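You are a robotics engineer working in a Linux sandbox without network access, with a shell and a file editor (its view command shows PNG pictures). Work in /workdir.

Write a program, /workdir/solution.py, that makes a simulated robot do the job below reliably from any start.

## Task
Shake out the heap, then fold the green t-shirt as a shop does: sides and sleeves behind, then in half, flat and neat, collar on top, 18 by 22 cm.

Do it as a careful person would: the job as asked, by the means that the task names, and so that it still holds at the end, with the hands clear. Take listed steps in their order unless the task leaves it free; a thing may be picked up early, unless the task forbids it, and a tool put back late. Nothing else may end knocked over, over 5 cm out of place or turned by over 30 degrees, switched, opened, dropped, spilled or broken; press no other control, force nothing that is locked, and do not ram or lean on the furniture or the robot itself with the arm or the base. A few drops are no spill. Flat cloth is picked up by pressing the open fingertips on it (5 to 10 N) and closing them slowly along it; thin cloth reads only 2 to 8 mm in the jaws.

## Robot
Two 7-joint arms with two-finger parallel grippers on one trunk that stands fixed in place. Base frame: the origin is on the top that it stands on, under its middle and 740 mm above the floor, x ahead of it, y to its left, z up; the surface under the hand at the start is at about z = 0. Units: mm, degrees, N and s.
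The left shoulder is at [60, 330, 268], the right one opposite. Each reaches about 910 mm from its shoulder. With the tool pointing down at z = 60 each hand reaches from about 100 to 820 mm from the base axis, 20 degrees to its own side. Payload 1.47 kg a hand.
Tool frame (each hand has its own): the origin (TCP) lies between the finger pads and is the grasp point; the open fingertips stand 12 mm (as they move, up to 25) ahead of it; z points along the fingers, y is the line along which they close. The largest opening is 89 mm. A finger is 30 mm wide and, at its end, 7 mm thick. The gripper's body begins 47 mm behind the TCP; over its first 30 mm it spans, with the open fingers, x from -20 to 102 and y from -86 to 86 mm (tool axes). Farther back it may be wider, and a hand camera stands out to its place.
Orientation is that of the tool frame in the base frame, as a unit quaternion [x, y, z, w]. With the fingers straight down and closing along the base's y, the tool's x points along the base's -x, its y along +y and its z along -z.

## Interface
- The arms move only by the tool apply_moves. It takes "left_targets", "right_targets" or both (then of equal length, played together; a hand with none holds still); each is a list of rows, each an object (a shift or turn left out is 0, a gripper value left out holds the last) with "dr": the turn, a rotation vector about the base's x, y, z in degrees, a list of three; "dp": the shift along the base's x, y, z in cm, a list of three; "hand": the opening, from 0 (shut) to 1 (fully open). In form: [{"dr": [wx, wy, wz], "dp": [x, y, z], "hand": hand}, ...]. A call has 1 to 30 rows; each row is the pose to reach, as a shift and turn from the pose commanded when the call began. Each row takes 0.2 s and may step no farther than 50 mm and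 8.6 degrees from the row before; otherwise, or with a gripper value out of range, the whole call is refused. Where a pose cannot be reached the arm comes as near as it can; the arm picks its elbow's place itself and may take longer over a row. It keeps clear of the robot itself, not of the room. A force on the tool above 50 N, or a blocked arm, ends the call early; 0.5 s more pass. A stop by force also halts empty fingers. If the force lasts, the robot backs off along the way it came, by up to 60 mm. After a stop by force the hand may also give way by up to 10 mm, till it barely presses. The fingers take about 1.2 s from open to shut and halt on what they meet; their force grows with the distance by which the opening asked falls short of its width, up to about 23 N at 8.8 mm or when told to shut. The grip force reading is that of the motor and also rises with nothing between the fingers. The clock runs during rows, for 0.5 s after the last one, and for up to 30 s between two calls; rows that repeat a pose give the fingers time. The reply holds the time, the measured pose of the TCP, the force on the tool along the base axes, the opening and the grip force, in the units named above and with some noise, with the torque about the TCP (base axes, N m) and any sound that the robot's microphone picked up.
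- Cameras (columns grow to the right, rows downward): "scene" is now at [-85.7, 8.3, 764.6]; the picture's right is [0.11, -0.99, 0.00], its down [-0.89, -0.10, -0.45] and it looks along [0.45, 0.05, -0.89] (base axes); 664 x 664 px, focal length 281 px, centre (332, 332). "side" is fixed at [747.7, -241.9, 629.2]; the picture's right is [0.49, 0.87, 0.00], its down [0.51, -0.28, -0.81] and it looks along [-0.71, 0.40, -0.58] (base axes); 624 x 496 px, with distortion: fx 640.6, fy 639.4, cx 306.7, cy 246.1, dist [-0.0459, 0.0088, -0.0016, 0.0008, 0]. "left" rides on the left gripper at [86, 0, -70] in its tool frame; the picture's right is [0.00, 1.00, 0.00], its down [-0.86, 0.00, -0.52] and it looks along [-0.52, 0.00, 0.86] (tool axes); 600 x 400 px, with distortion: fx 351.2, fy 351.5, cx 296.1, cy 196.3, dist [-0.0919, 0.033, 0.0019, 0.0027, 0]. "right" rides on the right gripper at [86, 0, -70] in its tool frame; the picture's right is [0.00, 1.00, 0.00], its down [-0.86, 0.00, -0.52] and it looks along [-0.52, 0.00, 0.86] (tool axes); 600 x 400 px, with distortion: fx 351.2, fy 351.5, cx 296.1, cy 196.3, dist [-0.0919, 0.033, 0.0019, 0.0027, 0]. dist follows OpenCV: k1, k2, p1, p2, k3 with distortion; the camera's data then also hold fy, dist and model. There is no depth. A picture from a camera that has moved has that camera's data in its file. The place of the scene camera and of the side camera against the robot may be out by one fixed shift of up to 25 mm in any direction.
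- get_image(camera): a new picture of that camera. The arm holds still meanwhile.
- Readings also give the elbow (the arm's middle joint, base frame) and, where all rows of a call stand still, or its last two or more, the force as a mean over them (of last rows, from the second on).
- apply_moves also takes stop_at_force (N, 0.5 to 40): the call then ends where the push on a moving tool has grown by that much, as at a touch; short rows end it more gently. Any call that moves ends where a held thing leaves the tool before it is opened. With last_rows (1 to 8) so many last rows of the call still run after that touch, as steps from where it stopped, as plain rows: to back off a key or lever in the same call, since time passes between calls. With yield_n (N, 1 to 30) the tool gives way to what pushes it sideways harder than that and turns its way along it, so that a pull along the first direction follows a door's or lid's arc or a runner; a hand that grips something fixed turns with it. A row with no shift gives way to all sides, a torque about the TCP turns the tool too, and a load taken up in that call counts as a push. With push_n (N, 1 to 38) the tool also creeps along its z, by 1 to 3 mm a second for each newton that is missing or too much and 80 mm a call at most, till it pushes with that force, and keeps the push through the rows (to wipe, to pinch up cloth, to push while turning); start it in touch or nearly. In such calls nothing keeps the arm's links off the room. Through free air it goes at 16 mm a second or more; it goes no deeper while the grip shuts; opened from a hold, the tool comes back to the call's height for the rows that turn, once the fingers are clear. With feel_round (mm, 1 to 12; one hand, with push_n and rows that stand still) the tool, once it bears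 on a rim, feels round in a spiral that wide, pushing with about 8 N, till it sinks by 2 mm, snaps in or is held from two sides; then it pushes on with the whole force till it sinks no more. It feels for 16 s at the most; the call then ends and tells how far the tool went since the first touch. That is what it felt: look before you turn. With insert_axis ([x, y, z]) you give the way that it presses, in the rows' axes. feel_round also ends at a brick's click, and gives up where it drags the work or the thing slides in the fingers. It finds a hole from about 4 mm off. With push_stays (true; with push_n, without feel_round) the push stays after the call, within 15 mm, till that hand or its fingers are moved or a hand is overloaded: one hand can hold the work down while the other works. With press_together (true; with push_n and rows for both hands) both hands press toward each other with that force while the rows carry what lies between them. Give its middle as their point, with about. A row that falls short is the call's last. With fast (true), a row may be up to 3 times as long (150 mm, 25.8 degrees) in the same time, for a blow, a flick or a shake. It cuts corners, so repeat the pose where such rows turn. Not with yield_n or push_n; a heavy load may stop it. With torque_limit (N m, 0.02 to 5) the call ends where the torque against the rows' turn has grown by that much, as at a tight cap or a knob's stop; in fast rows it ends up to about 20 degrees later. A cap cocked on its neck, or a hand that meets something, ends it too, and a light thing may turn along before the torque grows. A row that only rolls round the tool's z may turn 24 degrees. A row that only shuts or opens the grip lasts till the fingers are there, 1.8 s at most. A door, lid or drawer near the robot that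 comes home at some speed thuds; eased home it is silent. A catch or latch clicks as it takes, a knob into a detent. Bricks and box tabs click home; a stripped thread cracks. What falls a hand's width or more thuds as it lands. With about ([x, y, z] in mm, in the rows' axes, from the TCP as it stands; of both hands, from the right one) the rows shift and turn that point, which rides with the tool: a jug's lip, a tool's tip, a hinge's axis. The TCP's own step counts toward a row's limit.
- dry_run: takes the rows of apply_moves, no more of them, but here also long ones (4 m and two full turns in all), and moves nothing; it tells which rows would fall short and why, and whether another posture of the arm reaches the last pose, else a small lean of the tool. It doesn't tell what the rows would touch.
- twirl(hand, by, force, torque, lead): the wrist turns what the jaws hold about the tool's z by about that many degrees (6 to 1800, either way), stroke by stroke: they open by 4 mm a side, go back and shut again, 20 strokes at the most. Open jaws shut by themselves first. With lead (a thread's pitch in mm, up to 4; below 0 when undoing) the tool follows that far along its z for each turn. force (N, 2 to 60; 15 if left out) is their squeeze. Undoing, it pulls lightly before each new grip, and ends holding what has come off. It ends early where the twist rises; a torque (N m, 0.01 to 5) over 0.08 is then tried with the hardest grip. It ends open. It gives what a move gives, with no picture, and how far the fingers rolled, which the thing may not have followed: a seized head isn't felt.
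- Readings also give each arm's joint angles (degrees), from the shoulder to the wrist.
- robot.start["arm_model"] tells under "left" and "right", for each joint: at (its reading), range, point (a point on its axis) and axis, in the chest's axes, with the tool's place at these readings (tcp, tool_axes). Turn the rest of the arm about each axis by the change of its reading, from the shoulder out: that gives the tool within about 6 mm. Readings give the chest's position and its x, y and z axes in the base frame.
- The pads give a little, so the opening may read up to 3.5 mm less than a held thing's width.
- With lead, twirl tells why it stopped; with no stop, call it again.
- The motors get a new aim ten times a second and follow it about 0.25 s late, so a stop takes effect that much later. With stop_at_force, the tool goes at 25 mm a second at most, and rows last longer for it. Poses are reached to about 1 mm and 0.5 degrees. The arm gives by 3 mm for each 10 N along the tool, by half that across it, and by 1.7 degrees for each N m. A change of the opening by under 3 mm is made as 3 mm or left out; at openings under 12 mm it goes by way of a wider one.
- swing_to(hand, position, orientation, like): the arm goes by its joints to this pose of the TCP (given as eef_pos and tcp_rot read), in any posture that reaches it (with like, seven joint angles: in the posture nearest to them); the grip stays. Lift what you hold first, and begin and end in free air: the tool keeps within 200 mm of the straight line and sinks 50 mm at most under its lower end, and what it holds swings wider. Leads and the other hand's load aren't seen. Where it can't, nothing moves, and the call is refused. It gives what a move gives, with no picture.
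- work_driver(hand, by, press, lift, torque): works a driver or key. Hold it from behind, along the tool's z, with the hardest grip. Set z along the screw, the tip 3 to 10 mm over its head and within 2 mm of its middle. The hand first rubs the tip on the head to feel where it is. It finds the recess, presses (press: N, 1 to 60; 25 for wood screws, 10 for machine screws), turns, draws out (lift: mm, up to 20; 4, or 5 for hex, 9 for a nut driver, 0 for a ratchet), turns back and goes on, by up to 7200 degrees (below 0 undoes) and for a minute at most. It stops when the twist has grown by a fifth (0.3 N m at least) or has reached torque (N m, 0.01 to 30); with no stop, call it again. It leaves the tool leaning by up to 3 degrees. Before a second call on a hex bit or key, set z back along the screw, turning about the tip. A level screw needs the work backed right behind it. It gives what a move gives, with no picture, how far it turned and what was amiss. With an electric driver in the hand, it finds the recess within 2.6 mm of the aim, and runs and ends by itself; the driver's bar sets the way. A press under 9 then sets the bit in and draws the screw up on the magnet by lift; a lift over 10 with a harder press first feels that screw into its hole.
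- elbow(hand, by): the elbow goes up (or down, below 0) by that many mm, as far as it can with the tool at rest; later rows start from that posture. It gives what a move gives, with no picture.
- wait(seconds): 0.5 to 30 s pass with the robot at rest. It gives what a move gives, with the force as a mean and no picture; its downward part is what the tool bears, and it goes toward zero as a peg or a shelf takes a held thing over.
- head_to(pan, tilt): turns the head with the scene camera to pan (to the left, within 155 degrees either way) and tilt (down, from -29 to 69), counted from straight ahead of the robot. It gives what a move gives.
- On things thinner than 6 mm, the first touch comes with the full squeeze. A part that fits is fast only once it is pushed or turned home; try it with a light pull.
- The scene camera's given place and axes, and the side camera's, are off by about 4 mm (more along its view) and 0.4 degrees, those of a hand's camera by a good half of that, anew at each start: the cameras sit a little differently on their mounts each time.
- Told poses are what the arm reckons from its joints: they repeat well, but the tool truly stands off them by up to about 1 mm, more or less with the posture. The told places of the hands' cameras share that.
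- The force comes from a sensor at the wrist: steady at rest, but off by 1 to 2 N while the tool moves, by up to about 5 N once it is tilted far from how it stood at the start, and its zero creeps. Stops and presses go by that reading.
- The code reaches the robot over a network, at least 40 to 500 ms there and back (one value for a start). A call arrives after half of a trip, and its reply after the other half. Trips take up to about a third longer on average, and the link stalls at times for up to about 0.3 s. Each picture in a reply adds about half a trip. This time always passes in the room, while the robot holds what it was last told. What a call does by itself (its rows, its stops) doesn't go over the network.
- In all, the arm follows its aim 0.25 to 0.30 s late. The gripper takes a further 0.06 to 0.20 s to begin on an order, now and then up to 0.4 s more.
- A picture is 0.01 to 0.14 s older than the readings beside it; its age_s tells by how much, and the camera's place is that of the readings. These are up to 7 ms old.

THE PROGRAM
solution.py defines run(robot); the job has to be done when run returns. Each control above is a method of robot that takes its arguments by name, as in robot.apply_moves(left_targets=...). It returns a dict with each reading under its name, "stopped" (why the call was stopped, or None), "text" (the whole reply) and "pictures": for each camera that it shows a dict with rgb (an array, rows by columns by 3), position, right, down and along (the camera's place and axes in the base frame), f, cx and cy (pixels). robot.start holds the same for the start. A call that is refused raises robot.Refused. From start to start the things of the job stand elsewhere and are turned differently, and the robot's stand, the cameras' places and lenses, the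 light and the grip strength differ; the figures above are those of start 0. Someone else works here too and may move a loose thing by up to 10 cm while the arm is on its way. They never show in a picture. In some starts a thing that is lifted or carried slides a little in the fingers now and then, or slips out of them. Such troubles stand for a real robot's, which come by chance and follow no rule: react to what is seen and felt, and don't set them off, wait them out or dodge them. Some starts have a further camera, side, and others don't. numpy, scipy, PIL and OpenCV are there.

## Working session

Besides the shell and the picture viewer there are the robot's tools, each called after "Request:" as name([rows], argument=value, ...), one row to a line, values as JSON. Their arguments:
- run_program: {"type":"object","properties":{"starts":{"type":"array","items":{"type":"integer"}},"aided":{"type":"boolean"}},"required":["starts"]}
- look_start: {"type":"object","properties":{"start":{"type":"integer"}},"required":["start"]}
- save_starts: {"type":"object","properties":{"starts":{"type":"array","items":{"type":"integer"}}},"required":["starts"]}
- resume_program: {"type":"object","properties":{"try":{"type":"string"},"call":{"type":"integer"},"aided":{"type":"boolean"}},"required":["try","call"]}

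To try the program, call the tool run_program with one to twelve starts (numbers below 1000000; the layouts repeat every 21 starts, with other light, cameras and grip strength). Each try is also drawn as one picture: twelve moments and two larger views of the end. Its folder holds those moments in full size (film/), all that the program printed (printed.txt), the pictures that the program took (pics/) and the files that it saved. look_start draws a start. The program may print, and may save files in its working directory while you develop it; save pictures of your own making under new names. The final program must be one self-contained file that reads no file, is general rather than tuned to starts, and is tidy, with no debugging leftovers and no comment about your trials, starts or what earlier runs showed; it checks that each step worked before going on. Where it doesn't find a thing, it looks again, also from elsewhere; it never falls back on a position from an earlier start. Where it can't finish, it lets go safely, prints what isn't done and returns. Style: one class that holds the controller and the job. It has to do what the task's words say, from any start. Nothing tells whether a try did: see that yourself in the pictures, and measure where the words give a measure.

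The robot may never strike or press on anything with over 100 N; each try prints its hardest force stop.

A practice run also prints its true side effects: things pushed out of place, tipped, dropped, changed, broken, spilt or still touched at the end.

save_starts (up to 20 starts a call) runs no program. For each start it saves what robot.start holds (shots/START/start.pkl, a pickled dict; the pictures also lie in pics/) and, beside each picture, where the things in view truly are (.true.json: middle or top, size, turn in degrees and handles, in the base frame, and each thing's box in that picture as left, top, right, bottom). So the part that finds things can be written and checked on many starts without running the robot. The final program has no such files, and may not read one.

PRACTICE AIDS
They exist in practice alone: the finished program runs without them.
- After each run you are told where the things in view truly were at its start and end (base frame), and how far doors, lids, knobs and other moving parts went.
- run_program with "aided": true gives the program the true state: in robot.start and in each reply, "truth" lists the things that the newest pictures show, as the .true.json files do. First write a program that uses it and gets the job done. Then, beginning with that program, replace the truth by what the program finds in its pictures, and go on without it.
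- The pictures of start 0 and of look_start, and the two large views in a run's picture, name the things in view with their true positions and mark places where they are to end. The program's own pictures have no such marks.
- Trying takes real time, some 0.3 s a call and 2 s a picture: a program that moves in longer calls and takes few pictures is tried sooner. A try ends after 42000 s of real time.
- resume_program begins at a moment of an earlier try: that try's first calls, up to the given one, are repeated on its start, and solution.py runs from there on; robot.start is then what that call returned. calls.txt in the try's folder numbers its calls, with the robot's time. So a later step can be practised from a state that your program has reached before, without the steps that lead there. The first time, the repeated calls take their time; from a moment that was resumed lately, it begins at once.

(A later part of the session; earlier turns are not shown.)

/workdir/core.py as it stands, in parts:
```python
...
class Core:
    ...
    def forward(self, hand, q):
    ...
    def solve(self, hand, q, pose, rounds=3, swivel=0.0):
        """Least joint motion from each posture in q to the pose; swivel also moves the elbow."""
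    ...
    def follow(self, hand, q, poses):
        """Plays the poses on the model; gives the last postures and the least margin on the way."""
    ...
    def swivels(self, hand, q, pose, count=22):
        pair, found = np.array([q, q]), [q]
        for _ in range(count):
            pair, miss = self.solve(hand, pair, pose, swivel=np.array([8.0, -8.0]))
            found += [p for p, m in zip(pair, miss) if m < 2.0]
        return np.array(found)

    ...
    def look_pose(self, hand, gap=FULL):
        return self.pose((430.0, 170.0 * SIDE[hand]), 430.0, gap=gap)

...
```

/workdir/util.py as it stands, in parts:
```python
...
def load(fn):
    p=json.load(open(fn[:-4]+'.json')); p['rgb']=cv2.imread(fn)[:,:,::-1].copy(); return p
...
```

View /workdir/v/a.png

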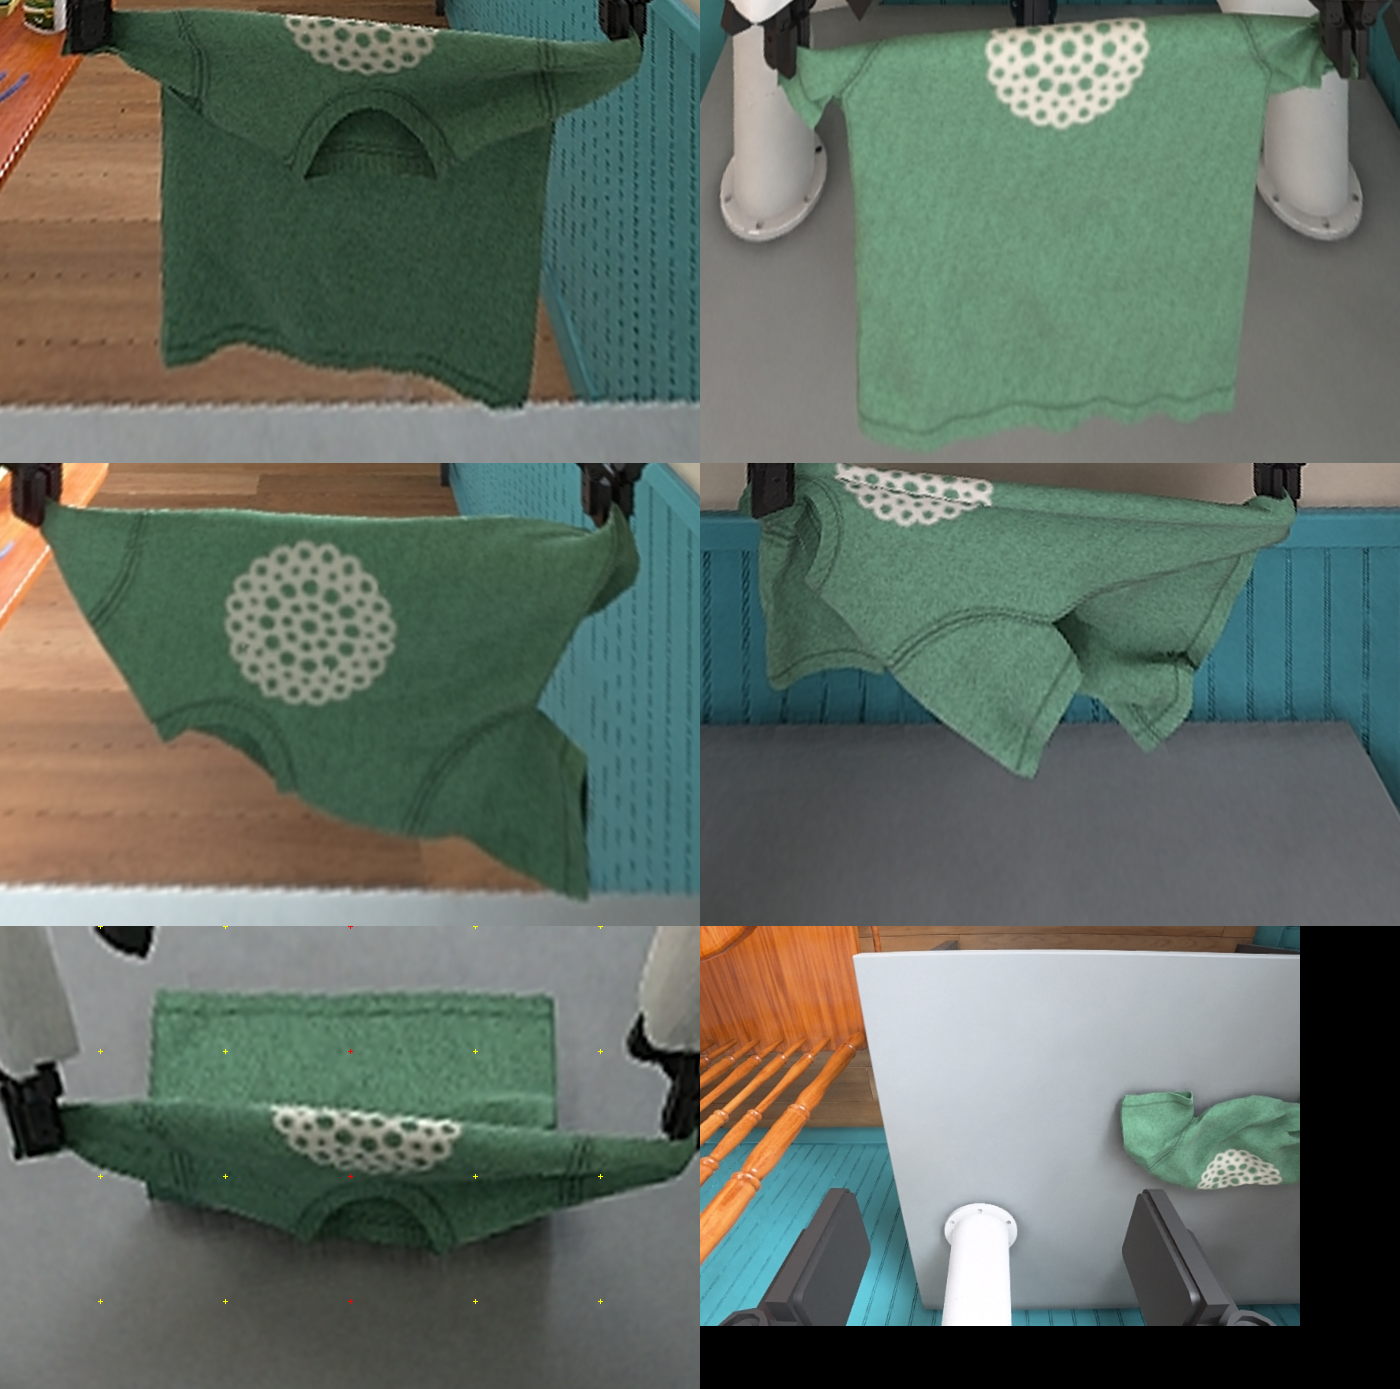

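```bash
cd /workdir; cat > t_plan2.py <<'EOF'
import pickle,numpy as np,time
from core import *
np.set_printoptions(precision=0,suppress=True,linewidth=220)
class R: pass
r=R(); r.start=pickle.load(open('shots/0/start.pkl','rb')); c=Core(r); P=c.pose
def segd(a,b,c_,d):
    t=np.linspace(0,1,12)[:,None]; A=a+(b-a)*t; B=c_+(d-c_)*t
    return np.linalg.norm(A[:,None]-B[None],axis=2).min()
def caps(h,q):
    t,Rm,p,a=[x[0] for x in c.forward(h,q[None])]
    fl=t-150*Rm[:,2]; w7=t-247*Rm[:,2]
    return [(p[1]-[0,0,268],p[1],55),(p[1],p[3],55),(p[3]-60*a[3],p[3]+60*a[3],55),(p[4]-340*a[4]*np.sign(a[4]@(p[4]-p[3])),p[4],48),(p[4],w7,50),(w7,t-60*Rm[:,2],45),(t-65*Rm[:,2],t-65*Rm[:,2]+82*Rm[:,0],22),(t-40*Rm[:,2]-50*Rm[:,1],t-40*Rm[:,2]+50*Rm[:,1],20)]
MAST=[(np.array([0,0,0.]),np.array([0,0,90.]),58),(np.array([-15,0,100.]),np.array([-80,0,780.]),25)]
def gap(A,B): return min(segd(a,b,c_,d)-r1-r2 for a,b,r1 in A for c_,d,r2 in B)
def play(name,paths,sw=None):
    print(name); Q={}
    for h,pp in paths.items():
        q,m=c.solve(h,np.array([[-15.,-15,35,100,10,90,15]]),c.look_pose(h),rounds=8)
        o=c.swivels(h,q[0],c.look_pose(h)); mm=c.follow(h,o,[c.look_pose(h)]+pp)[1]
        b=np.argmax(np.minimum(mm,30)-0.1*np.abs(o-q).max(1)); print('  ',h,'default margin',mm[0].round(),'best',mm[b].round(),o[b]); Q[h]=o[b:b+1]
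    prev={h:c.look_pose(h) for h in paths}
    for k in range(len(pp)):
        s=''
        for h in paths:
            Q[h],m=c.follow(h,Q[h],[prev[h],paths[h][k]]); prev[h]=paths[h][k]; s+=f'{paths[h][k][:6]} {Q[h][0]} m{m[0]:.0f} | '
        C={h:caps(h,Q[h][0]) for h in paths}
        print('   ',s,'arms %.0f mast %.0f'%(gap(C['left'],C['right']),min(gap(C[h],MAST) for h in C)))
if __name__=='__main__':
  xc=300
  hem={'left':[P((365,140),60,90),P((365,140),0,90),P((380,140),470,90)],'right':[P((365,-140),60,90),P((365,-140),0,90),P((380,-140),470,90)]}
  play('V1',{'left':hem['left']+[P((420,0),470,45,(0,15)),P((xc+140,-240),450,0,(0,35)),P((xc+140,-30),230,0,(0,25)),P((xc+140,190),5,0,(0,15))],
           'right':hem['right']+[P((222,-198),470,45,(20,15)),P((xc-140,-240),450,0,(15,35)),P((xc-140,-30),230,0,(5,25)),P((xc-140,190),5,0,(0,10))]})
  play('V3',{'left':hem['left']+[P((420,198),470,45,(0,0)),P((xc+140,240),450,0,(0,-10)),P((xc+140,30),230,0,(0,-20)),P((xc+140,-190),5,0,(0,-15))],
           'right':hem['right']+[P((222,0),470,45,(0,-10)),P((xc-140,240),450,0,(0,-35)),P((xc-140,30),230,0,(0,-10)),P((xc-140,-190),5,0,(10,0))]})
  play('near',{'left':[P((260,175),150,-90,(0,-10)),P((160,175),40,-90,(0,-10)),P((160,175),0,-90,(0,-10)),P((210,175),35,-90,(10,-10)),P((260,175),5,-90,(25,0))],
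            'right':[P((260,-155),150,90,(0,10)),P((105,-155),40,90,(0,10)),P((105,-155),0,90,(0,10)),P((210,-155),75,90,(10,10)),P((315,-155),5,90,(25,0))]})
  play('far',{'left':[P((400,175),60,-90),P((400,175),0,-90),P((350,175),35,-90,(-10,0)),P((300,175),5,-90,(-25,0))],
            'right':[P((410,-155),60,90),P((410,-155),0,90),P((350,-155),75,90,(-10,0)),P((245,-155),5,90,(-25,0))]})
  xc=270
  play('half',{'left':[P((300,0),200,-180),P((xc-68,-215),60,-180),P((xc-68,-215),0,-180),P((xc-68,-20),100,-180,(0,10)),P((xc-68,175),10,-180,(10,10))],
            'right':[P((420,-200),200,0),P((xc+68,-215),60,0),P((xc+68,-215),0,0),P((xc+68,-20),100,0,(0,10)),P((xc+68,175),10,0,(10,10))]})
EOF
python3 t_plan2.py
```

```text
V1
   left default margin -1696.0 best 22.0 [ 13. -10.   9.  90.   2. 100.  22.]
   right default margin -25.0 best -1.0 [  7. -10.  14.  90.   2. 100.  21.]
    [365. 140.  60.  90.   0.   0.] [  5.  -7.  28. 151.   5.  36. 118.] m22 | [ 365. -140.   60.   90.    0.    0.] [ 21.  -6.  11. 151.   2.  36. -60.] m17 |  arms 131 mast 192
    [365. 140.   0.  90.   0.   0.] [  3.   6.  28. 152.  -7.  23. 127.] m48 | [ 365. -140.    0.   90.    0.    0.] [ 21.   5.  11. 152.  -2.  23. -56.] m47 |  arms 131 mast 208
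    [380. 140. 470.  90.   0.   0.] [ -1. -13.  25.  84.   6. 108. 115.] m41 | [ 380. -140.  470.   90.    0.    0.] [ 19. -12.   9.  84.   2. 107. -61.] m7 |  arms 131 mast 184
    [420.   0. 470.  45.   0.  15.] [ 6.  1. 30. 75. 12. 95. 83.] m43 | [ 222. -198.  470.   45.   20.   15.] [ 15. -20.  16.  89.   3. 134. -14.] m21 |  arms 121 mast 200
    [ 440. -240.  450.    0.    0.   35.] [24. 27. 40. 59.  2. 69. 56.] m60 | [ 160. -240.  450.    0.   15.   35.] [  7. -34.  31. 104.  -8. 137.  25.] m21 |  arms 79 mast 155
    [440. -30. 230.   0.   0.  25.] [ -4.  -2.  39. 121.  29.  50.  19.] m53 | [160. -30. 230.   0.   5.  25.] [ -3. -22.  68. 119.  12.  95.  57.] m9 |  arms 38 mast 80
    [440. 190.   5.   0.   0.  15.] [-13.  11.  28. 146.  25.  23.  -8.] m23 | [160. 190.   5.   0.   0.  10.] [-59. -48. 131. 100.  37.  62.  56.] m-1 |  arms 26 mast -44
V3
   left default margin -1696.0 best -9.0 [-36. -16.  47.  89.  12. 101.  13.]
   right default margin -92.0 best -25.0 [ 13. -10.   9.  90.   1. 100.  22.]
    [365. 140.  60.  90.   0.   0.] [-49. -38.  83. 147.  51.  52.  84.] m12 | [ 365. -140.   60.   90.    0.    0.] [ 27.  -6.   5. 151.   1.  36. -59.] m10 |  arms 131 mast 43
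    [365. 140.   0.  90.   0.   0.] [-63. -35. 102. 147.  58.  41.  80.] m1 | [ 365. -140.    0.   90.    0.    0.] [ 27.   5.   5. 152.  -1.  23. -57.] m46 |  arms 131 mast 40
    [380. 140. 470.  90.   0.   0.] [-46. -25.  51.  83.  21. 112. 100.] m21 | [ 380. -140.  470.   90.    0.    0.] [ 26. -12.   4.  84.   1. 107. -60.] m-3 |  arms 131 mast 113
    [420. 198. 470.  45.   0.   0.] [-38. -15.  45.  82.  11. 108.  55.] m60 | [222.   0. 470.  45.   0. -10.] [ 26. -24.  22.  96.  16.  99.   6.] m10 |  arms 143 mast 161
    [440. 240. 450.   0.   0. -10.] [-32. -11.  43.  84.  -2. 106.  11.] m60 | [160. 240. 450.   0.   0. -35.] [ 20. -11.  51.  98.  22.  56.  66.] m22 |  arms 22 mast 102
    [440.  30. 230.   0.   0. -20.] [ -4.  26.  63.  92. -33.  94.  63.] m48 | [160.  30. 230.   0.   0. -10.] [ 27. -36.  38. 140.  30.  64.  49.] m-8 |  arms 130 mast 102
    [ 440. -190.    5.    0.    0.  -15.] [ 38.  71.  46.  50. -49.  88.  73.] m-9 | [ 160. -190.    5.    0.   10.    0.] [ 28. -32.  29. 180.  36.  41.  22.] m-25 |  arms 106 mast 143
near
   left default margin -35.0 best -23.0 [ -5. -11.  24.  90.   4. 100.  19.]
   right default margin -44.0 best -30.0 [ -5. -11.  24.  90.   4. 100.  19.]
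    [260. 175. 150. -90.   0. -10.] [ 21. -37.  22. 156.   6.  66. -54.] m-9 | [ 260. -155.  150.   90.    0.   10.] [ 22. -34.  24. 154.   6.  65. -52.] m-0 |  arms 93 mast 196
    [160. 175.  40. -90.   0. -10.] [ 37. -39.  34. 176.  21.  50. -42.] m-23 | [ 105. -155.   40.   90.    0.   10.] [ 46. -41.  42. 174.  30.  54. -34.] m-30 |  arms 104 mast 43
    [160. 175.   0. -90.   0. -10.] [ 34. -26.  39. 177.  22.  35. -41.] m32 | [ 105. -155.    0.   90.    0.   10.] [ 43. -28.  48. 176.  33.  39. -33.] m25 |  arms 104 mast 40
    [210. 175.  35. -90.  10. -10.] [ 21. -20.  28. 165.  13.  48. -54.] m28 | [ 210. -155.   75.   90.   10.   10.] [ 21. -25.  29. 160.  15.  58. -53.] m16 |  arms 99 mast 153
    [260. 175.   5. -90.  25.   0.] [ 12.   3.  17. 152.  15.  48. -73.] m42 | [ 315. -155.    5.   90.   25.    0.] [  8.  12.  19. 140.   9.  51. -70.] m40 |  arms 131 mast 211
far
   left default margin -106.0 best 34.0 [ -5. -11.  24.  90.   4. 100.  19.]
   right default margin -815.0 best -4.0 [-42. -18.  51.  89.  14. 102.  11.]
    [400. 175.  60. -90.   0.   0.] [  7.  -4.  18. 148.   2.  36. -67.] m34 | [ 410. -155.   60.   90.    0.    0.] [-26.  -1.  52. 144.   1.  36. -64.] m45 |  arms 122 mast 204
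    [400. 175.   0. -90.   0.   0.] [  6.   7.  17. 149.  -5.  24. -62.] m42 | [ 410. -155.    0.   90.    0.    0.] [-23.  14.  46. 145. -23.  27. -47.] m13 |  arms 122 mast 222
    [350. 175.  35. -90. -10.   0.] [ 11. -12.  21. 166.  -3.  17. -56.] m36 | [ 350. -155.   75.   90.  -10.    0.] [-13. -27.  54. 161.  30.  32. -77.] m50 |  arms 127 mast 140
    [300. 175.   5. -90. -25.   0.] [-23. -24.  69. 181. -21. -10. -21.] m54 | [ 245. -155.    5.   90.  -25.    0.] [  6. -27.  86. 181.  50.   2. -49.] m-4 |  arms 130 mast 127
half
   left default margin -726.0 best 6.0 [ -5. -11.  24.  90.   4. 100.  19.]
   right default margin 39.0 best 39.0 [-17. -12.  34.  90.   7. 100.  17.]
    [ 300.    0.  200. -180.    0.    0.] [  29.  -12.   23.  130.    6.   62. -131.] m30 | [ 420. -200.  200.    0.    0.    0.] [-16. -20.  33. 134.  12.  63.  10.] m59 |  arms 116 mast 157
    [ 202. -215.   60. -180.    0.    0.] [ 48.  31.  31. 104. -20.  50. -91.] m53 | [ 338. -215.   60.    0.    0.    0.] [-11. -21.  37. 161.  20.  38.   8.] m60 |  arms -48 mast 148
    [ 202. -215.    0. -180.    0.    0.] [ 50.  38.  28. 105. -25.  43. -89.] m28 | [ 338. -215.    0.    0.    0.    0.] [-18.  -5.  43. 163.  10.  21.  15.] m50 |  arms -34 mast 139
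    [ 202.  -20.  100. -180.    0.   10.] [  26.  -19.   42.  153.   29.   35. -135.] m56 | [338. -20. 100.   0.   0.  10.] [-11.  10.  64. 128. -18.  57.  64.] m59 |  arms 23 mast 75
    [ 202.  175.   10. -180.   10.   10.] [  25.  -25.   17.  177.   40.   34. -174.] m6 | [338. 175.  10.   0.  10.  10.] [ 28.  57.  47.  80. -35.  74.  79.] m39 |  arms 34 mast 156
```

```bash
cd /workdir && ls -la && cat core.py
```

```text
total 104
drwxr-xr-x  8 agent agent  4096 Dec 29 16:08 .
drwxr-xr-x 22 root  root   4096 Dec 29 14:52 ..
drwxr-xr-x  2 agent agent  4096 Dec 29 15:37 __pycache__
-rw-r--r--  1 agent agent 12873 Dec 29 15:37 core.py
-rw-r--r--  1 agent agent  3723 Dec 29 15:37 exp2.py
-rw-r--r--  1 agent agent  2286 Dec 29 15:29 exp_base.py
-rw-r--r--  1 agent agent  1425 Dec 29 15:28 kin.py
drwxr-xr-x  2 agent agent  4096 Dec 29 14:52 pics
drwxr-xr-x 18 agent agent  4096 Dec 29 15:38 runs
drwxr-xr-x 31 agent agent  4096 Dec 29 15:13 shots
-rw-r--r--  1 agent agent   573 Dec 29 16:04 show.py
-rw-r--r--  1 agent agent 16596 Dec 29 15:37 solution.py
drwxr-xr-x  3 agent agent  4096 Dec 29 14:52 start0
-rw-r--r--  1 agent agent   985 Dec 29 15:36 t_col.py
-rw-r--r--  1 agent agent  1576 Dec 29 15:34 t_leaf.py
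-rw-r--r--  1 agent agent  1235 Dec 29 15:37 t_plan.py
-rw-r--r--  1 agent agent  3320 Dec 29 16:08 t_plan2.py
-rw-r--r--  1 agent agent  1838 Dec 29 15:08 util.py
drwxr-xr-x  2 agent agent  4096 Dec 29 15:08 v
import time
import cv2
import numpy as np
from scipy import ndimage
from scipy.spatial.transform import Rotation

HANDS = ("left", "right")
SIDE = {"left": 1.0, "right": -1.0}
OTHER = {"left": "right", "right": "left"}
TIP = 24.5
FULL = 89.0
GRID = (-150.0, 700.0, -500.0, 500.0, 2.0)


class Trouble(Exception):
    pass


class Core:
    def __init__(self, robot, model=None):
        self.robot = robot
        self.state = robot.start
        self.arm = {}
        chest = np.array(self.state["chest position"], float)
        for hand in HANDS:
            m = (model or self.state["arm_model"])[hand]
            axes = np.array(m["axis"], float)
            self.arm[hand] = dict(at=np.array(m["at"]), range=np.array(m["range"]), points=np.array(m["point"]) + chest,
                                  axes=axes / np.linalg.norm(axes, axis=1)[:, None], tcp=np.array(m["tcp"]) + chest,
                                  frame=np.array(m["tool_axes"]).T)
        self.aim = {hand: self.measured(hand) for hand in HANDS}
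        x0, x1, y0, y1, res = GRID
        self.X, self.Y = np.meshgrid(np.arange(x1, x0, -res), np.arange(y1, y0, -res), indexing="ij")

    # ---- poses
    @staticmethod
    def pose(xy, z, yaw=0.0, lean=(0.0, 0.0), gap=0.0):
        return np.array([xy[0], xy[1], z, yaw, lean[0], lean[1], gap], float)

    @staticmethod
    def frame(pose):
        turn = (Rotation.from_rotvec([-pose[5], pose[4], 0.0], degrees=True)
                * Rotation.from_euler("zx", [-pose[3], 180.0], degrees=True))
        return pose[:3] - TIP * turn.as_matrix()[:, 2], turn

    def joints(self, hand):
        return np.array(self.state[hand + "_joint angles"], float)

    def measured(self, hand):
        tcp = np.array(self.state[hand + "_eef_pos"], float)
        turn = Rotation.from_quat(self.state[hand + "_tcp_rot"])
        along = turn.as_matrix()[:, 2]
        flat = np.hypot(along[0], along[1])
        lean = -along[:2] / max(flat, 1e-9) * np.degrees(np.arctan2(flat, -along[2]))
        x = (Rotation.from_rotvec([lean[1], -lean[0], 0.0], degrees=True) * turn).as_matrix()[:, 0]
        yaw = np.degrees(np.arctan2(x[1], x[0]))
        out = tcp - self.arm[hand]["points"][0]
        rough = np.degrees(np.arctan2(out[1], out[0])) + SIDE[hand] * self.joints(hand)[6]
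        yaw += 360.0 * np.round((rough - yaw) / 360.0)
        return np.r_[tcp + TIP * along, yaw, lean, self.state[hand + "_gripper_width"]]

    # ---- arm model
    def forward(self, hand, q):
        arm = self.arm[hand]
        n = len(q)
        angle = np.radians(q - arm["at"])
        turns = Rotation.from_rotvec((angle[:, :, None] * arm["axes"]).reshape(-1, 3)).as_matrix().reshape(n, 7, 3, 3)
        R, t = np.tile(np.eye(3), (n, 1, 1)), np.zeros((n, 3))
        points, axes = np.empty((n, 7, 3)), np.empty((n, 7, 3))
        for k, (p, a) in enumerate(zip(arm["points"], arm["axes"])):
            points[:, k], axes[:, k] = R @ p + t, R @ a
            R = R @ turns[:, k]
            t = points[:, k] - R @ p
        return R @ arm["tcp"] + t, R @ arm["frame"], points, axes

    def solve(self, hand, q, pose, rounds=3, swivel=0.0):
        """Least joint motion from each posture in q to the pose; swivel also moves the elbow."""
        goal, turn = self.frame(pose)
        limits = self.arm[hand]["range"]
        for k in range(rounds + 1):
            tcp, R, points, axes = self.forward(hand, q)
            miss = np.c_[(goal - tcp) / 1000.0, Rotation.from_matrix(turn.as_matrix() @ R.transpose(0, 2, 1)).as_rotvec()]
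            if k == rounds:
                return q, np.linalg.norm(miss, axis=1) * 1000.0
            Jt = np.concatenate([np.cross(axes, tcp[:, None] - points) / 1000.0, axes], axis=2)
            J = Jt.transpose(0, 2, 1)
            step = np.degrees((Jt @ np.linalg.solve(J @ Jt + 1e-5 * np.eye(6), miss[:, :, None]))[:, :, 0])
            step *= np.minimum(1.0, 25.0 / (np.abs(step).max(axis=1, keepdims=True) + 1e-9))
            if k == 0 and np.any(swivel):
                free = np.linalg.svd(J)[2][:, -1]
                moved = (np.cross(axes[:, :3], points[:, 3:4] - points[:, :3]) * free[:, :3, None]).sum(axis=1)
                round_ = np.cross(points[:, 4] - points[:, 1], points[:, 3] - points[:, 1])
                step += free * (np.sign((moved * round_).sum(axis=1)) * swivel)[:, None]
            q = np.clip(q + step, limits[:, 0], limits[:, 1])

    def room(self, hand, q):
        """How far (mm) the elbow's housing keeps inside its allowed space."""
        _, _, points, axes = self.forward(hand, q)
        elbow, axis = points[:, 3], axes[:, 3]
        bulk = 105.0 * np.abs(axis) + 48.0 * np.sqrt(np.maximum(1.0 - axis ** 2, 0.0))
        y = SIDE[hand] * elbow[:, 1]
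        return np.minimum.reduce([465.0 - y - bulk[:, 1], elbow[:, 0] - bulk[:, 0] + 185.0, y - bulk[:, 1] - 45.0])

    def follow(self, hand, q, poses):
        """Plays the poses on the model; gives the last postures and the least margin on the way."""
        margin = np.full(len(q), 1e3)
        for a, b in zip(poses[:-1], poses[1:]):
            n = int(np.ceil(max(np.linalg.norm((b - a)[:3]) / 50.0, abs(b[3] - a[3]) / 30.0, np.linalg.norm((b - a)[4:6]) / 10.0)))
            for k in range(1, n + 1):
                q, miss = self.solve(hand, q, a + (b - a) * k / n)
                margin = np.minimum.reduce([margin, self.room(hand, q), 60.0 - 15.0 * miss])
        return q, margin

    def swivels(self, hand, q, pose, count=22):
        pair, found = np.array([q, q]), [q]
        for _ in range(count):
            pair, miss = self.solve(hand, pair, pose, swivel=np.array([8.0, -8.0]))
            found += [p for p, m in zip(pair, miss) if m < 2.0]
        return np.array(found)

    def swing(self, hand, pose, q):
        tcp, turn = self.frame(pose)
        self.call("swing_to", hand=hand, position=tcp.tolist(), orientation=turn.as_quat().tolist(), like=q.tolist())
        self.aim[hand] = np.r_[pose[:6], self.aim[hand][6]]

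    def prepare(self, hand, poses):
        """Moves the elbow first if the coming poses would take it too near the room."""
        poses = [self.aim[hand]] + list(poses)
        q = self.joints(hand)
        now = self.follow(hand, q[None], poses)[1][0]
        if now >= 0.0:
            return True
        options = self.swivels(hand, q, poses[0])
        margin = np.minimum(self.follow(hand, options, poses)[1], self.room(hand, options))
        best = np.argmax(np.minimum(margin, 30.0) - 0.1 * np.abs(options - q).max(axis=1))
        print("   prepare", hand, round(now), "->", round(margin[best]), options[best].round())
        if margin[best] > now + 3.0:
            self.swing(hand, poses[0], options[best])
        return margin[best] >= -5.0

    # ---- motion
    def call(self, name, **arguments):
        t = time.time()
        self.state = getattr(self.robot, name)(**arguments)
        s = self.state
        print("  [%s] real %.0f t %.1f %s %s" % (name, time.time() - t, s["time_s"], s["stopped"] or "",
              [l for l in s["text"].split("\n") if "leant" in l or "short" in l or "heard" in l or "sound" in l] or ""),
              *["%s %s F%s w%.1f el%s" % (h[0], self.measured(h)[:6].round().astype(int).tolist(), s[h + "_contact_force"], s[h + "_gripper_width"],
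                                          np.round(s[h + "_elbow"]).astype(int).tolist()) for h in HANDS], flush=True)
        return self.state

    def move(self, speed=45.0, rest=0, **options):
        """Takes each named hand through its list of poses; speed is in mm a row, rest adds rows at the end."""
        paths = {hand: list(options.pop(hand)) for hand in HANDS if hand in options}
        fast = speed > 49.0
        legs = max(len(p) for p in paths.values())
        rows = {hand: [] for hand in paths}
        for k in range(legs):
            ends = {hand: ([self.aim[hand]] + p + [p[-1]] * legs)[k:k + 2] for hand, p in paths.items()}
            n = 1
            for a, b in ends.values():
                angle = np.hypot(b[3] - a[3], np.linalg.norm((b - a)[4:6]))
                way = np.linalg.norm((b - a)[:3]) + TIP * np.radians(np.linalg.norm((b - a)[4:6]))
                n = max(n, int(np.ceil(max(way / speed, angle / (20.0 if fast else 8.0)) - 1e-6)))
            for hand, (a, b) in ends.items():
                rows[hand] += [a + (b - a) * i / n for i in range(1, n + 1)]
        for hand in rows:
            rows[hand] += [rows[hand][-1]] * rest
        if fast:
            options["fast"] = True
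        while len(next(iter(rows.values()))):
            count = 30
            for hand, poses in rows.items():
                far = [k for k, p in enumerate(poses) if np.abs((p - self.aim[hand])[3:6]).sum() > 170.0]
                count = min([count] + far)
            targets = {}
            for hand, poses in rows.items():
                tcp0, turn0 = self.frame(self.aim[hand])
                targets[hand + "_targets"] = []
                for p in poses[:count]:
                    tcp, turn = self.frame(p)
                    targets[hand + "_targets"].append({"dp": ((tcp - tcp0) / 10.0).tolist(), "hand": float(np.clip(p[6] / FULL, 0, 1)),
                                                       "dr": (turn * turn0.inv()).as_rotvec(degrees=True).tolist()})
            stopped = self.call("apply_moves", **targets, **options)["stopped"]
            for hand, poses in rows.items():
                self.aim[hand] = poses[:count][-1].copy()
                if stopped or "push_n" in options:
                    self.aim[hand][:6] = self.measured(hand)[:6]
                    self.aim[hand][2] -= 0.3 * max(self.state[hand + "_contact_force"][2], 0.0) * (not stopped)
                rows[hand] = poses[count:]
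            if stopped:
                return stopped
        return None

    def changed(self, hand, **parts):
        p = self.aim[hand].copy()
        for name, value in parts.items():
            p[{"x": 0, "y": 1, "xy": slice(0, 2), "z": 2, "yaw": 3, "lean": slice(4, 6), "gap": 6}[name]] = value
        return p

    def look_pose(self, hand, gap=FULL):
        return self.pose((430.0, 170.0 * SIDE[hand]), 430.0, gap=gap)

    def get_ready(self):
        """Brings both arms over the table with their elbows tucked in."""
        for hand in sorted(HANDS, key=lambda h: SIDE[h] * self.aim[h][1]):
            pose = self.look_pose(hand)
            q, _ = self.solve(hand, np.array([[-15.0, -15.0, 35.0, 100.0, 10.0, 90.0, 15.0]]), pose, rounds=8)
            self.swing(hand, pose, q[0])

    # ---- vision
    @staticmethod
    def project(picture, points):
        d = points - np.asarray(picture["position"])
        depth = d @ np.asarray(picture["along"])
        ahead = depth > 1.0
        depth = np.where(ahead, depth, 1.0)
        x, y = d @ np.asarray(picture["right"]) / depth, d @ np.asarray(picture["down"]) / depth
        if picture.get("dist") is not None:
            k1, k2, p1, p2, k3 = picture["dist"]
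            r2 = x * x + y * y
            ahead &= r2 < 2.5
            s = 1 + r2 * (k1 + r2 * (k2 + r2 * k3))
            x, y = x * s + 2 * p1 * x * y + p2 * (r2 + 2 * x * x), y * s + p1 * (r2 + 2 * y * y) + 2 * p2 * x * y
        u, v = picture["f"] * x + picture["cx"], picture.get("fy", picture["f"]) * y + picture["cy"]
        return np.where(ahead, u, -9.0), np.where(ahead, v, -9.0)

    def snap(self, camera):
        reply = self.robot.get_image(camera=camera)
        truth = (reply.get("truth") or [None])[0]
        if truth:
            print("   truth", camera, {k: truth.get(k) for k in ("own_corners", "neck", "lies_open", "top_z")})
        return reply["pictures"][camera]

    def top_view(self, picture, z=3.0):
        u, v = self.project(picture, np.dstack([self.X, self.Y, np.full_like(self.X, z)]))
        height, width = picture["rgb"].shape[:2]
        seen = (u > 1) & (v > 1) & (u < width - 2) & (v < height - 2)
        return cv2.remap(np.ascontiguousarray(picture["rgb"]), u.astype(np.float32), v.astype(np.float32), cv2.INTER_LINEAR), seen

    def green(self, picture):
        rgb, seen = self.top_view(picture)
        light = np.log(cv2.GaussianBlur(rgb.astype(np.float32), (0, 0), 0.8) + 8.0)
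        tint = np.dstack([light[..., 1] - light[..., 0], light[..., 1] - light[..., 2]])
        grey = seen & (np.abs(tint).max(axis=2) < 0.14) & (self.X > 100) & (self.X < 420) & (np.abs(self.Y) < 380) & (rgb[..., 1] > 60)
        tint -= np.median(tint[grey], axis=0)
        a, b = tint[..., 0], tint[..., 1]
        mask = seen & (0.83 * a + 0.56 * b > 0.17) & (b > 0.25 * a) & (a > 0.5 * b)
        mask = ndimage.binary_opening(mask, iterations=1)
        labels, n = ndimage.label(mask)
        if n == 0:
            return mask
        return ndimage.binary_fill_holes(labels == 1 + np.argmax(np.bincount(labels.ravel())[1:]))
```

```bash
cd /workdir && cat exp2.py && cat util.py && cat show.py && cat t_plan2.py && ls runs
```

```text
import os
class Exp(Core):
    def pinch(self, spots, gap=50.0, push=True):
        down = {h: [self.pose(xy, 60, yaw, gap=gap), self.pose(xy, 8 if push else 1, yaw, gap=gap)] for h, (xy, yaw) in spots.items()}
        for h in down: self.prepare(h, down[h])
        self.move(speed=90, **{h: p[:1] for h, p in down.items()})
        self.move(speed=30, **{h: p[1:] for h, p in down.items()})
        for h in down: self.snap(h)
        if push:
            r = self.move(push_n=7, **{h: [self.changed(h)] * 3 + [self.changed(h, gap=g) for g in (gap * .66, gap * .33, 0)] for h in down})
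            if r: self.move(push_n=7, **{h: [self.changed(h, gap=0)] for h in down})
        else:
            self.move(**{h: [self.changed(h, gap=0)] for h in down})
    def hang(self, h):
        s = SIDE[h]
        top = self.pose((320, -80 * s), 590, 0, (-5, 35 * s))
        self.prepare(h, [self.changed(h, z=150, x=max(self.aim[h][0], 290), y=0.5 * self.aim[h][1]), top])
        self.move(speed=70, **{h: [self.changed(h, z=150, x=max(self.aim[h][0], 290), y=0.5 * self.aim[h][1]), top]})
        self.snap('scene')
        lo = top.copy(); lo[2] -= 130
        self.move(speed=140, **{h: [lo, lo, top, top, lo, lo, top, top]})
        self.snap('scene')
        end = self.pose((300, 240 * s), 90, 0, (15, 0))
        self.prepare(h, [end])
        self.move(speed=60, **{h: [self.pose((300, -130 * s), 500, 0, (-15, 35 * s)), end]})
        self.snap('scene')
    def tail(self, h):
        m = self.green(self.snap(h)); P = np.c_[self.X[m], self.Y[m]]
        o = self.aim[OTHER[h]][:2]
        d = np.linalg.norm(P - o, axis=1) * (SIDE[h] * (P[:, 1] - o[1]) > 0); tip = P[np.argmax(d)]
        c = P[np.linalg.norm(P - tip, axis=1) < 55].mean(0); u = (c - tip) / np.linalg.norm(c - tip)
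        yaw = (np.degrees(np.arctan2(u[1], u[0])) + 90) % 180 - 90
        if SIDE[h] * yaw < -60: yaw += 180 * SIDE[h]
        print('tail', tip, u, yaw)
        return tip + 22 * u, yaw

def run(robot):
    n = int(os.getcwd().split('start')[-1]); e = Exp(robot); t = robot.start['truth'][0]
    k = {0: 0, 7: 1, 1: 2, 8: 3, 14: 4, 13: 5}[n]
    c = np.array(t['centre'][:2]); S1, S2 = [np.array(p[:2]) for p in t['own_corners'][2:]]; N = np.array(t['neck'][:2])
    p = [N, S1, S2, N, N, S1][k]; u = (c - p) / np.linalg.norm(c - p)
    p = p + u * [0, 0, -15, 0, 0, 0][k]
    yaw = (np.degrees(np.arctan2(u[1], u[0])) + 90) % 180 - 90
    push = k < 3 or k == 4
    e.get_ready(); e.snap('left'); e.snap('right'); e.snap('scene')
    e.move(speed=90, right=[e.pose((440, -290), 330, gap=89)])
    e.pinch({'left': (p, yaw)}, push=True)
    a, b = 'left', 'right'
    for i in range(2):
        park = e.pose((450, 300 * SIDE[b]), 330, gap=89)
        if i: e.prepare(b, [park]); e.move(speed=90, **{b: [park]})
        e.hang(a)
        e.pinch({b: e.tail(b)}, push=push)
        if i == 0:
            e.move(**{a: [e.changed(a, gap=60)], b: [e.changed(b, z=40)]})
            a, b = b, a
    d = np.linalg.norm(e.aim['left'][:2] - e.aim['right'][:2]); print('apart', d)
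    up = {h: [e.pose((380, SIDE[h] * d / 2), 450, 90 * SIDE[h] if False else e.aim[h][3])] for h in HANDS}
    for h in HANDS: e.prepare(h, up[h])
    e.move(speed=60, **up); e.snap('scene')
    for i in range(6):
        e.move(speed=15, **{h: [e.changed(h, y=e.aim[h][1] + 12 * SIDE[h])] for h in HANDS})
        if e.state['right_contact_force'][1] - e.state['left_contact_force'][1] > 3: break
    e.snap('scene')
    if 'side' in robot.start['pictures']: e.snap('side')
    dn = {h: [e.changed(h, x=450, z=350), e.changed(h, x=260, z=100, lean=(25, 0))] for h in HANDS}
    for h in HANDS: e.prepare(h, dn[h])
    e.move(speed=50, **dn); e.snap('scene')
import numpy as np, cv2, json, pickle, glob, os
def project(p,P):
    P=np.asarray(P,float); d=P-np.asarray(p['position'])
    x=d@np.asarray(p['right']); y=d@np.asarray(p['down']); z=d@np.asarray(p['along'])
    ok=z>1; z=np.where(ok,z,1)
    x=x/z;y=y/z
    if p.get('dist') is not None:
        k1,k2,p1,p2,k3=p['dist']; r2=x*x+y*y; ok=ok&(r2<1.8)
        s=1+k1*r2+k2*r2*r2+k3*r2**3
        x,y=x*s+2*p1*x*y+p2*(r2+2*x*x), y*s+p1*(r2+2*y*y)+2*p2*x*y
    u=p['f']*x+p['cx']; v=p.get('fy',p['f'])*y+p['cy']
    return np.stack([np.where(ok,u,-1),np.where(ok,v,-1)],-1)
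def top(p,x0=-400,x1=800,y0=-700,y1=700,res=2.,z=0,grid=True):
    xs=np.arange(x1,x0,-res); ys=np.arange(y1,y0,-res)
    X,Y=np.meshgrid(xs,ys,indexing='ij')
    uv=project(p,np.stack([X,Y,np.full_like(X,z)],-1)).astype(np.float32)
    im=cv2.remap(np.ascontiguousarray(p['rgb'][:,:,::-1]),uv[...,0],uv[...,1],cv2.INTER_CUBIC)
    if grid:
        for x in range(int(np.ceil(x0/100))*100,int(x1)+1,100):
            for y in range(int(np.ceil(y0/100))*100,int(y1)+1,100):
                cv2.drawMarker(im,(int((y1-y)/res),int((x1-x)/res)),(0,0,255) if (x==0 or y==0) else (0,255,255),cv2.MARKER_CROSS,5,1)
    return im
def load(fn):
    p=json.load(open(fn[:-4]+'.json')); p['rgb']=cv2.imread(fn)[:,:,::-1].copy(); return p
def sheet(ims,cols,fn=None):
    h=max(i.shape[0] for i in ims); w=max(i.shape[1] for i in ims)
    rows=(len(ims)+cols-1)//cols
    S=np.zeros((rows*h,cols*w,3),np.uint8)
    for k,i in enumerate(ims):
        if i.ndim==2: i=cv2.cvtColor(i,cv2.COLOR_GRAY2BGR)
        S[k//cols*h:k//cols*h+i.shape[0],k%cols*w:k%cols*w+i.shape[1]]=i
    if fn: cv2.imwrite(fn,S)
    return S
def label(im,t):
    im=np.ascontiguousarray(im)
    cv2.putText(im,str(t),(5,18),0,0.55,(0,0,0),3); cv2.putText(im,str(t),(5,18),0,0.55,(0,255,255),1); return im
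import sys
from util import *
# usage: show.py out cam run1 run2 ...
out,cam=sys.argv[1:3]
rows=[]
for r in sys.argv[3:]:
    fs=sorted(glob.glob(f'runs/{r}/pics/*_{cam}.png'))[2:]
    ims=[]
    for f in fs:
        im=cv2.imread(f); p=json.load(open(f[:-4]+'.json'))
        u=project(p,[330,0,150]).astype(int); w=int(p['f']*0.62)
        im=cv2.getRectSubPix(im,(2*w,2*w),(float(u[0]),float(u[1])-w*0.15))
        ims.append(label(cv2.resize(im,(220,220),interpolation=cv2.INTER_AREA),r[4:]+' '+os.path.basename(f)[:3]))
    rows.append(sheet(ims,9))
sheet(rows,1,out)
import pickle,numpy as np,time
from core import *
np.set_printoptions(precision=0,suppress=True,linewidth=220)
class R: pass
r=R(); r.start=pickle.load(open('shots/0/start.pkl','rb')); c=Core(r); P=c.pose
def segd(a,b,c_,d):
    t=np.linspace(0,1,12)[:,None]; A=a+(b-a)*t; B=c_+(d-c_)*t
    return np.linalg.norm(A[:,None]-B[None],axis=2).min()
def caps(h,q):
    t,Rm,p,a=[x[0] for x in c.forward(h,q[None])]
    fl=t-150*Rm[:,2]; w7=t-247*Rm[:,2]
    return [(p[1]-[0,0,268],p[1],55),(p[1],p[3],55),(p[3]-60*a[3],p[3]+60*a[3],55),(p[4]-340*a[4]*np.sign(a[4]@(p[4]-p[3])),p[4],48),(p[4],w7,50),(w7,t-60*Rm[:,2],45),(t-65*Rm[:,2],t-65*Rm[:,2]+82*Rm[:,0],22),(t-40*Rm[:,2]-50*Rm[:,1],t-40*Rm[:,2]+50*Rm[:,1],20)]
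MAST=[(np.array([0,0,0.]),np.array([0,0,90.]),58),(np.array([-15,0,100.]),np.array([-80,0,780.]),25)]
def gap(A,B): return min(segd(a,b,c_,d)-r1-r2 for a,b,r1 in A for c_,d,r2 in B)
def play(name,paths,sw=None):
    print(name); Q={}
    for h,pp in paths.items():
        q,m=c.solve(h,np.array([[-15.,-15,35,100,10,90,15]]),c.look_pose(h),rounds=8)
        o=c.swivels(h,q[0],c.look_pose(h)); mm=c.follow(h,o,[c.look_pose(h)]+pp)[1]
        b=np.argmax(np.minimum(mm,30)-0.1*np.abs(o-q).max(1)); print('  ',h,'default margin',mm[0].round(),'best',mm[b].round(),o[b]); Q[h]=o[b:b+1]
    prev={h:c.look_pose(h) for h in paths}
    for k in range(len(pp)):
        s=''
        for h in paths:
            Q[h],m=c.follow(h,Q[h],[prev[h],paths[h][k]]); prev[h]=paths[h][k]; s+=f'{paths[h][k][:6]} {Q[h][0]} m{m[0]:.0f} | '
        C={h:caps(h,Q[h][0]) for h in paths}
        print('   ',s,'arms %.0f mast %.0f'%(gap(C['left'],C['right']),min(gap(C[h],MAST) for h in C)))
if __name__=='__main__':
  xc=300
  hem={'left':[P((365,140),60,90),P((365,140),0,90),P((380,140),470,90)],'right':[P((365,-140),60,90),P((365,-140),0,90),P((380,-140),470,90)]}
  play('V1',{'left':hem['left']+[P((420,0),470,45,(0,15)),P((xc+140,-240),450,0,(0,35)),P((xc+140,-30),230,0,(0,25)),P((xc+140,190),5,0,(0,15))],
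           'right':hem['right']+[P((222,-198),470,45,(20,15)),P((xc-140,-240),450,0,(15,35)),P((xc-140,-30),230,0,(5,25)),P((xc-140,190),5,0,(0,10))]})
  play('V3',{'left':hem['left']+[P((420,198),470,45,(0,0)),P((xc+140,240),450,0,(0,-10)),P((xc+140,30),230,0,(0,-20)),P((xc+140,-190),5,0,(0,-15))],
           'right':hem['right']+[P((222,0),470,45,(0,-10)),P((xc-140,240),450,0,(0,-35)),P((xc-140,30),230,0,(0,-10)),P((xc-140,-190),5,0,(10,0))]})
  play('near',{'left':[P((260,175),150,-90,(0,-10)),P((160,175),40,-90,(0,-10)),P((160,175),0,-90,(0,-10)),P((210,175),35,-90,(10,-10)),P((260,175),5,-90,(25,0))],
            'right':[P((260,-155),150,90,(0,10)),P((105,-155),40,90,(0,10)),P((105,-155),0,90,(0,10)),P((210,-155),75,90,(10,10)),P((315,-155),5,90,(25,0))]})
  play('far',{'left':[P((400,175),60,-90),P((400,175),0,-90),P((350,175),35,-90,(-10,0)),P((300,175),5,-90,(-25,0))],
            'right':[P((410,-155),60,90),P((410,-155),0,90),P((350,-155),75,90,(-10,0)),P((245,-155),5,90,(-25,0))]})
  xc=270
  play('half',{'left':[P((300,0),200,-180),P((xc-68,-215),60,-180),P((xc-68,-215),0,-180),P((xc-68,-20),100,-180,(0,10)),P((xc-68,175),10,-180,(10,10))],
            'right':[P((420,-200),200,0),P((xc+68,-215),60,0),P((xc+68,-215),0,0),P((xc+68,-20),100,0,(0,10)),P((xc+68,175),10,0,(10,10))]})
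002_start1
004_start0
005_start0
005_start1
005_start2
005_start21
005_start22
005_start23
005_start24
005_start3
006_start0
006_start1
006_start13
006_start14
006_start7
006_start8
```

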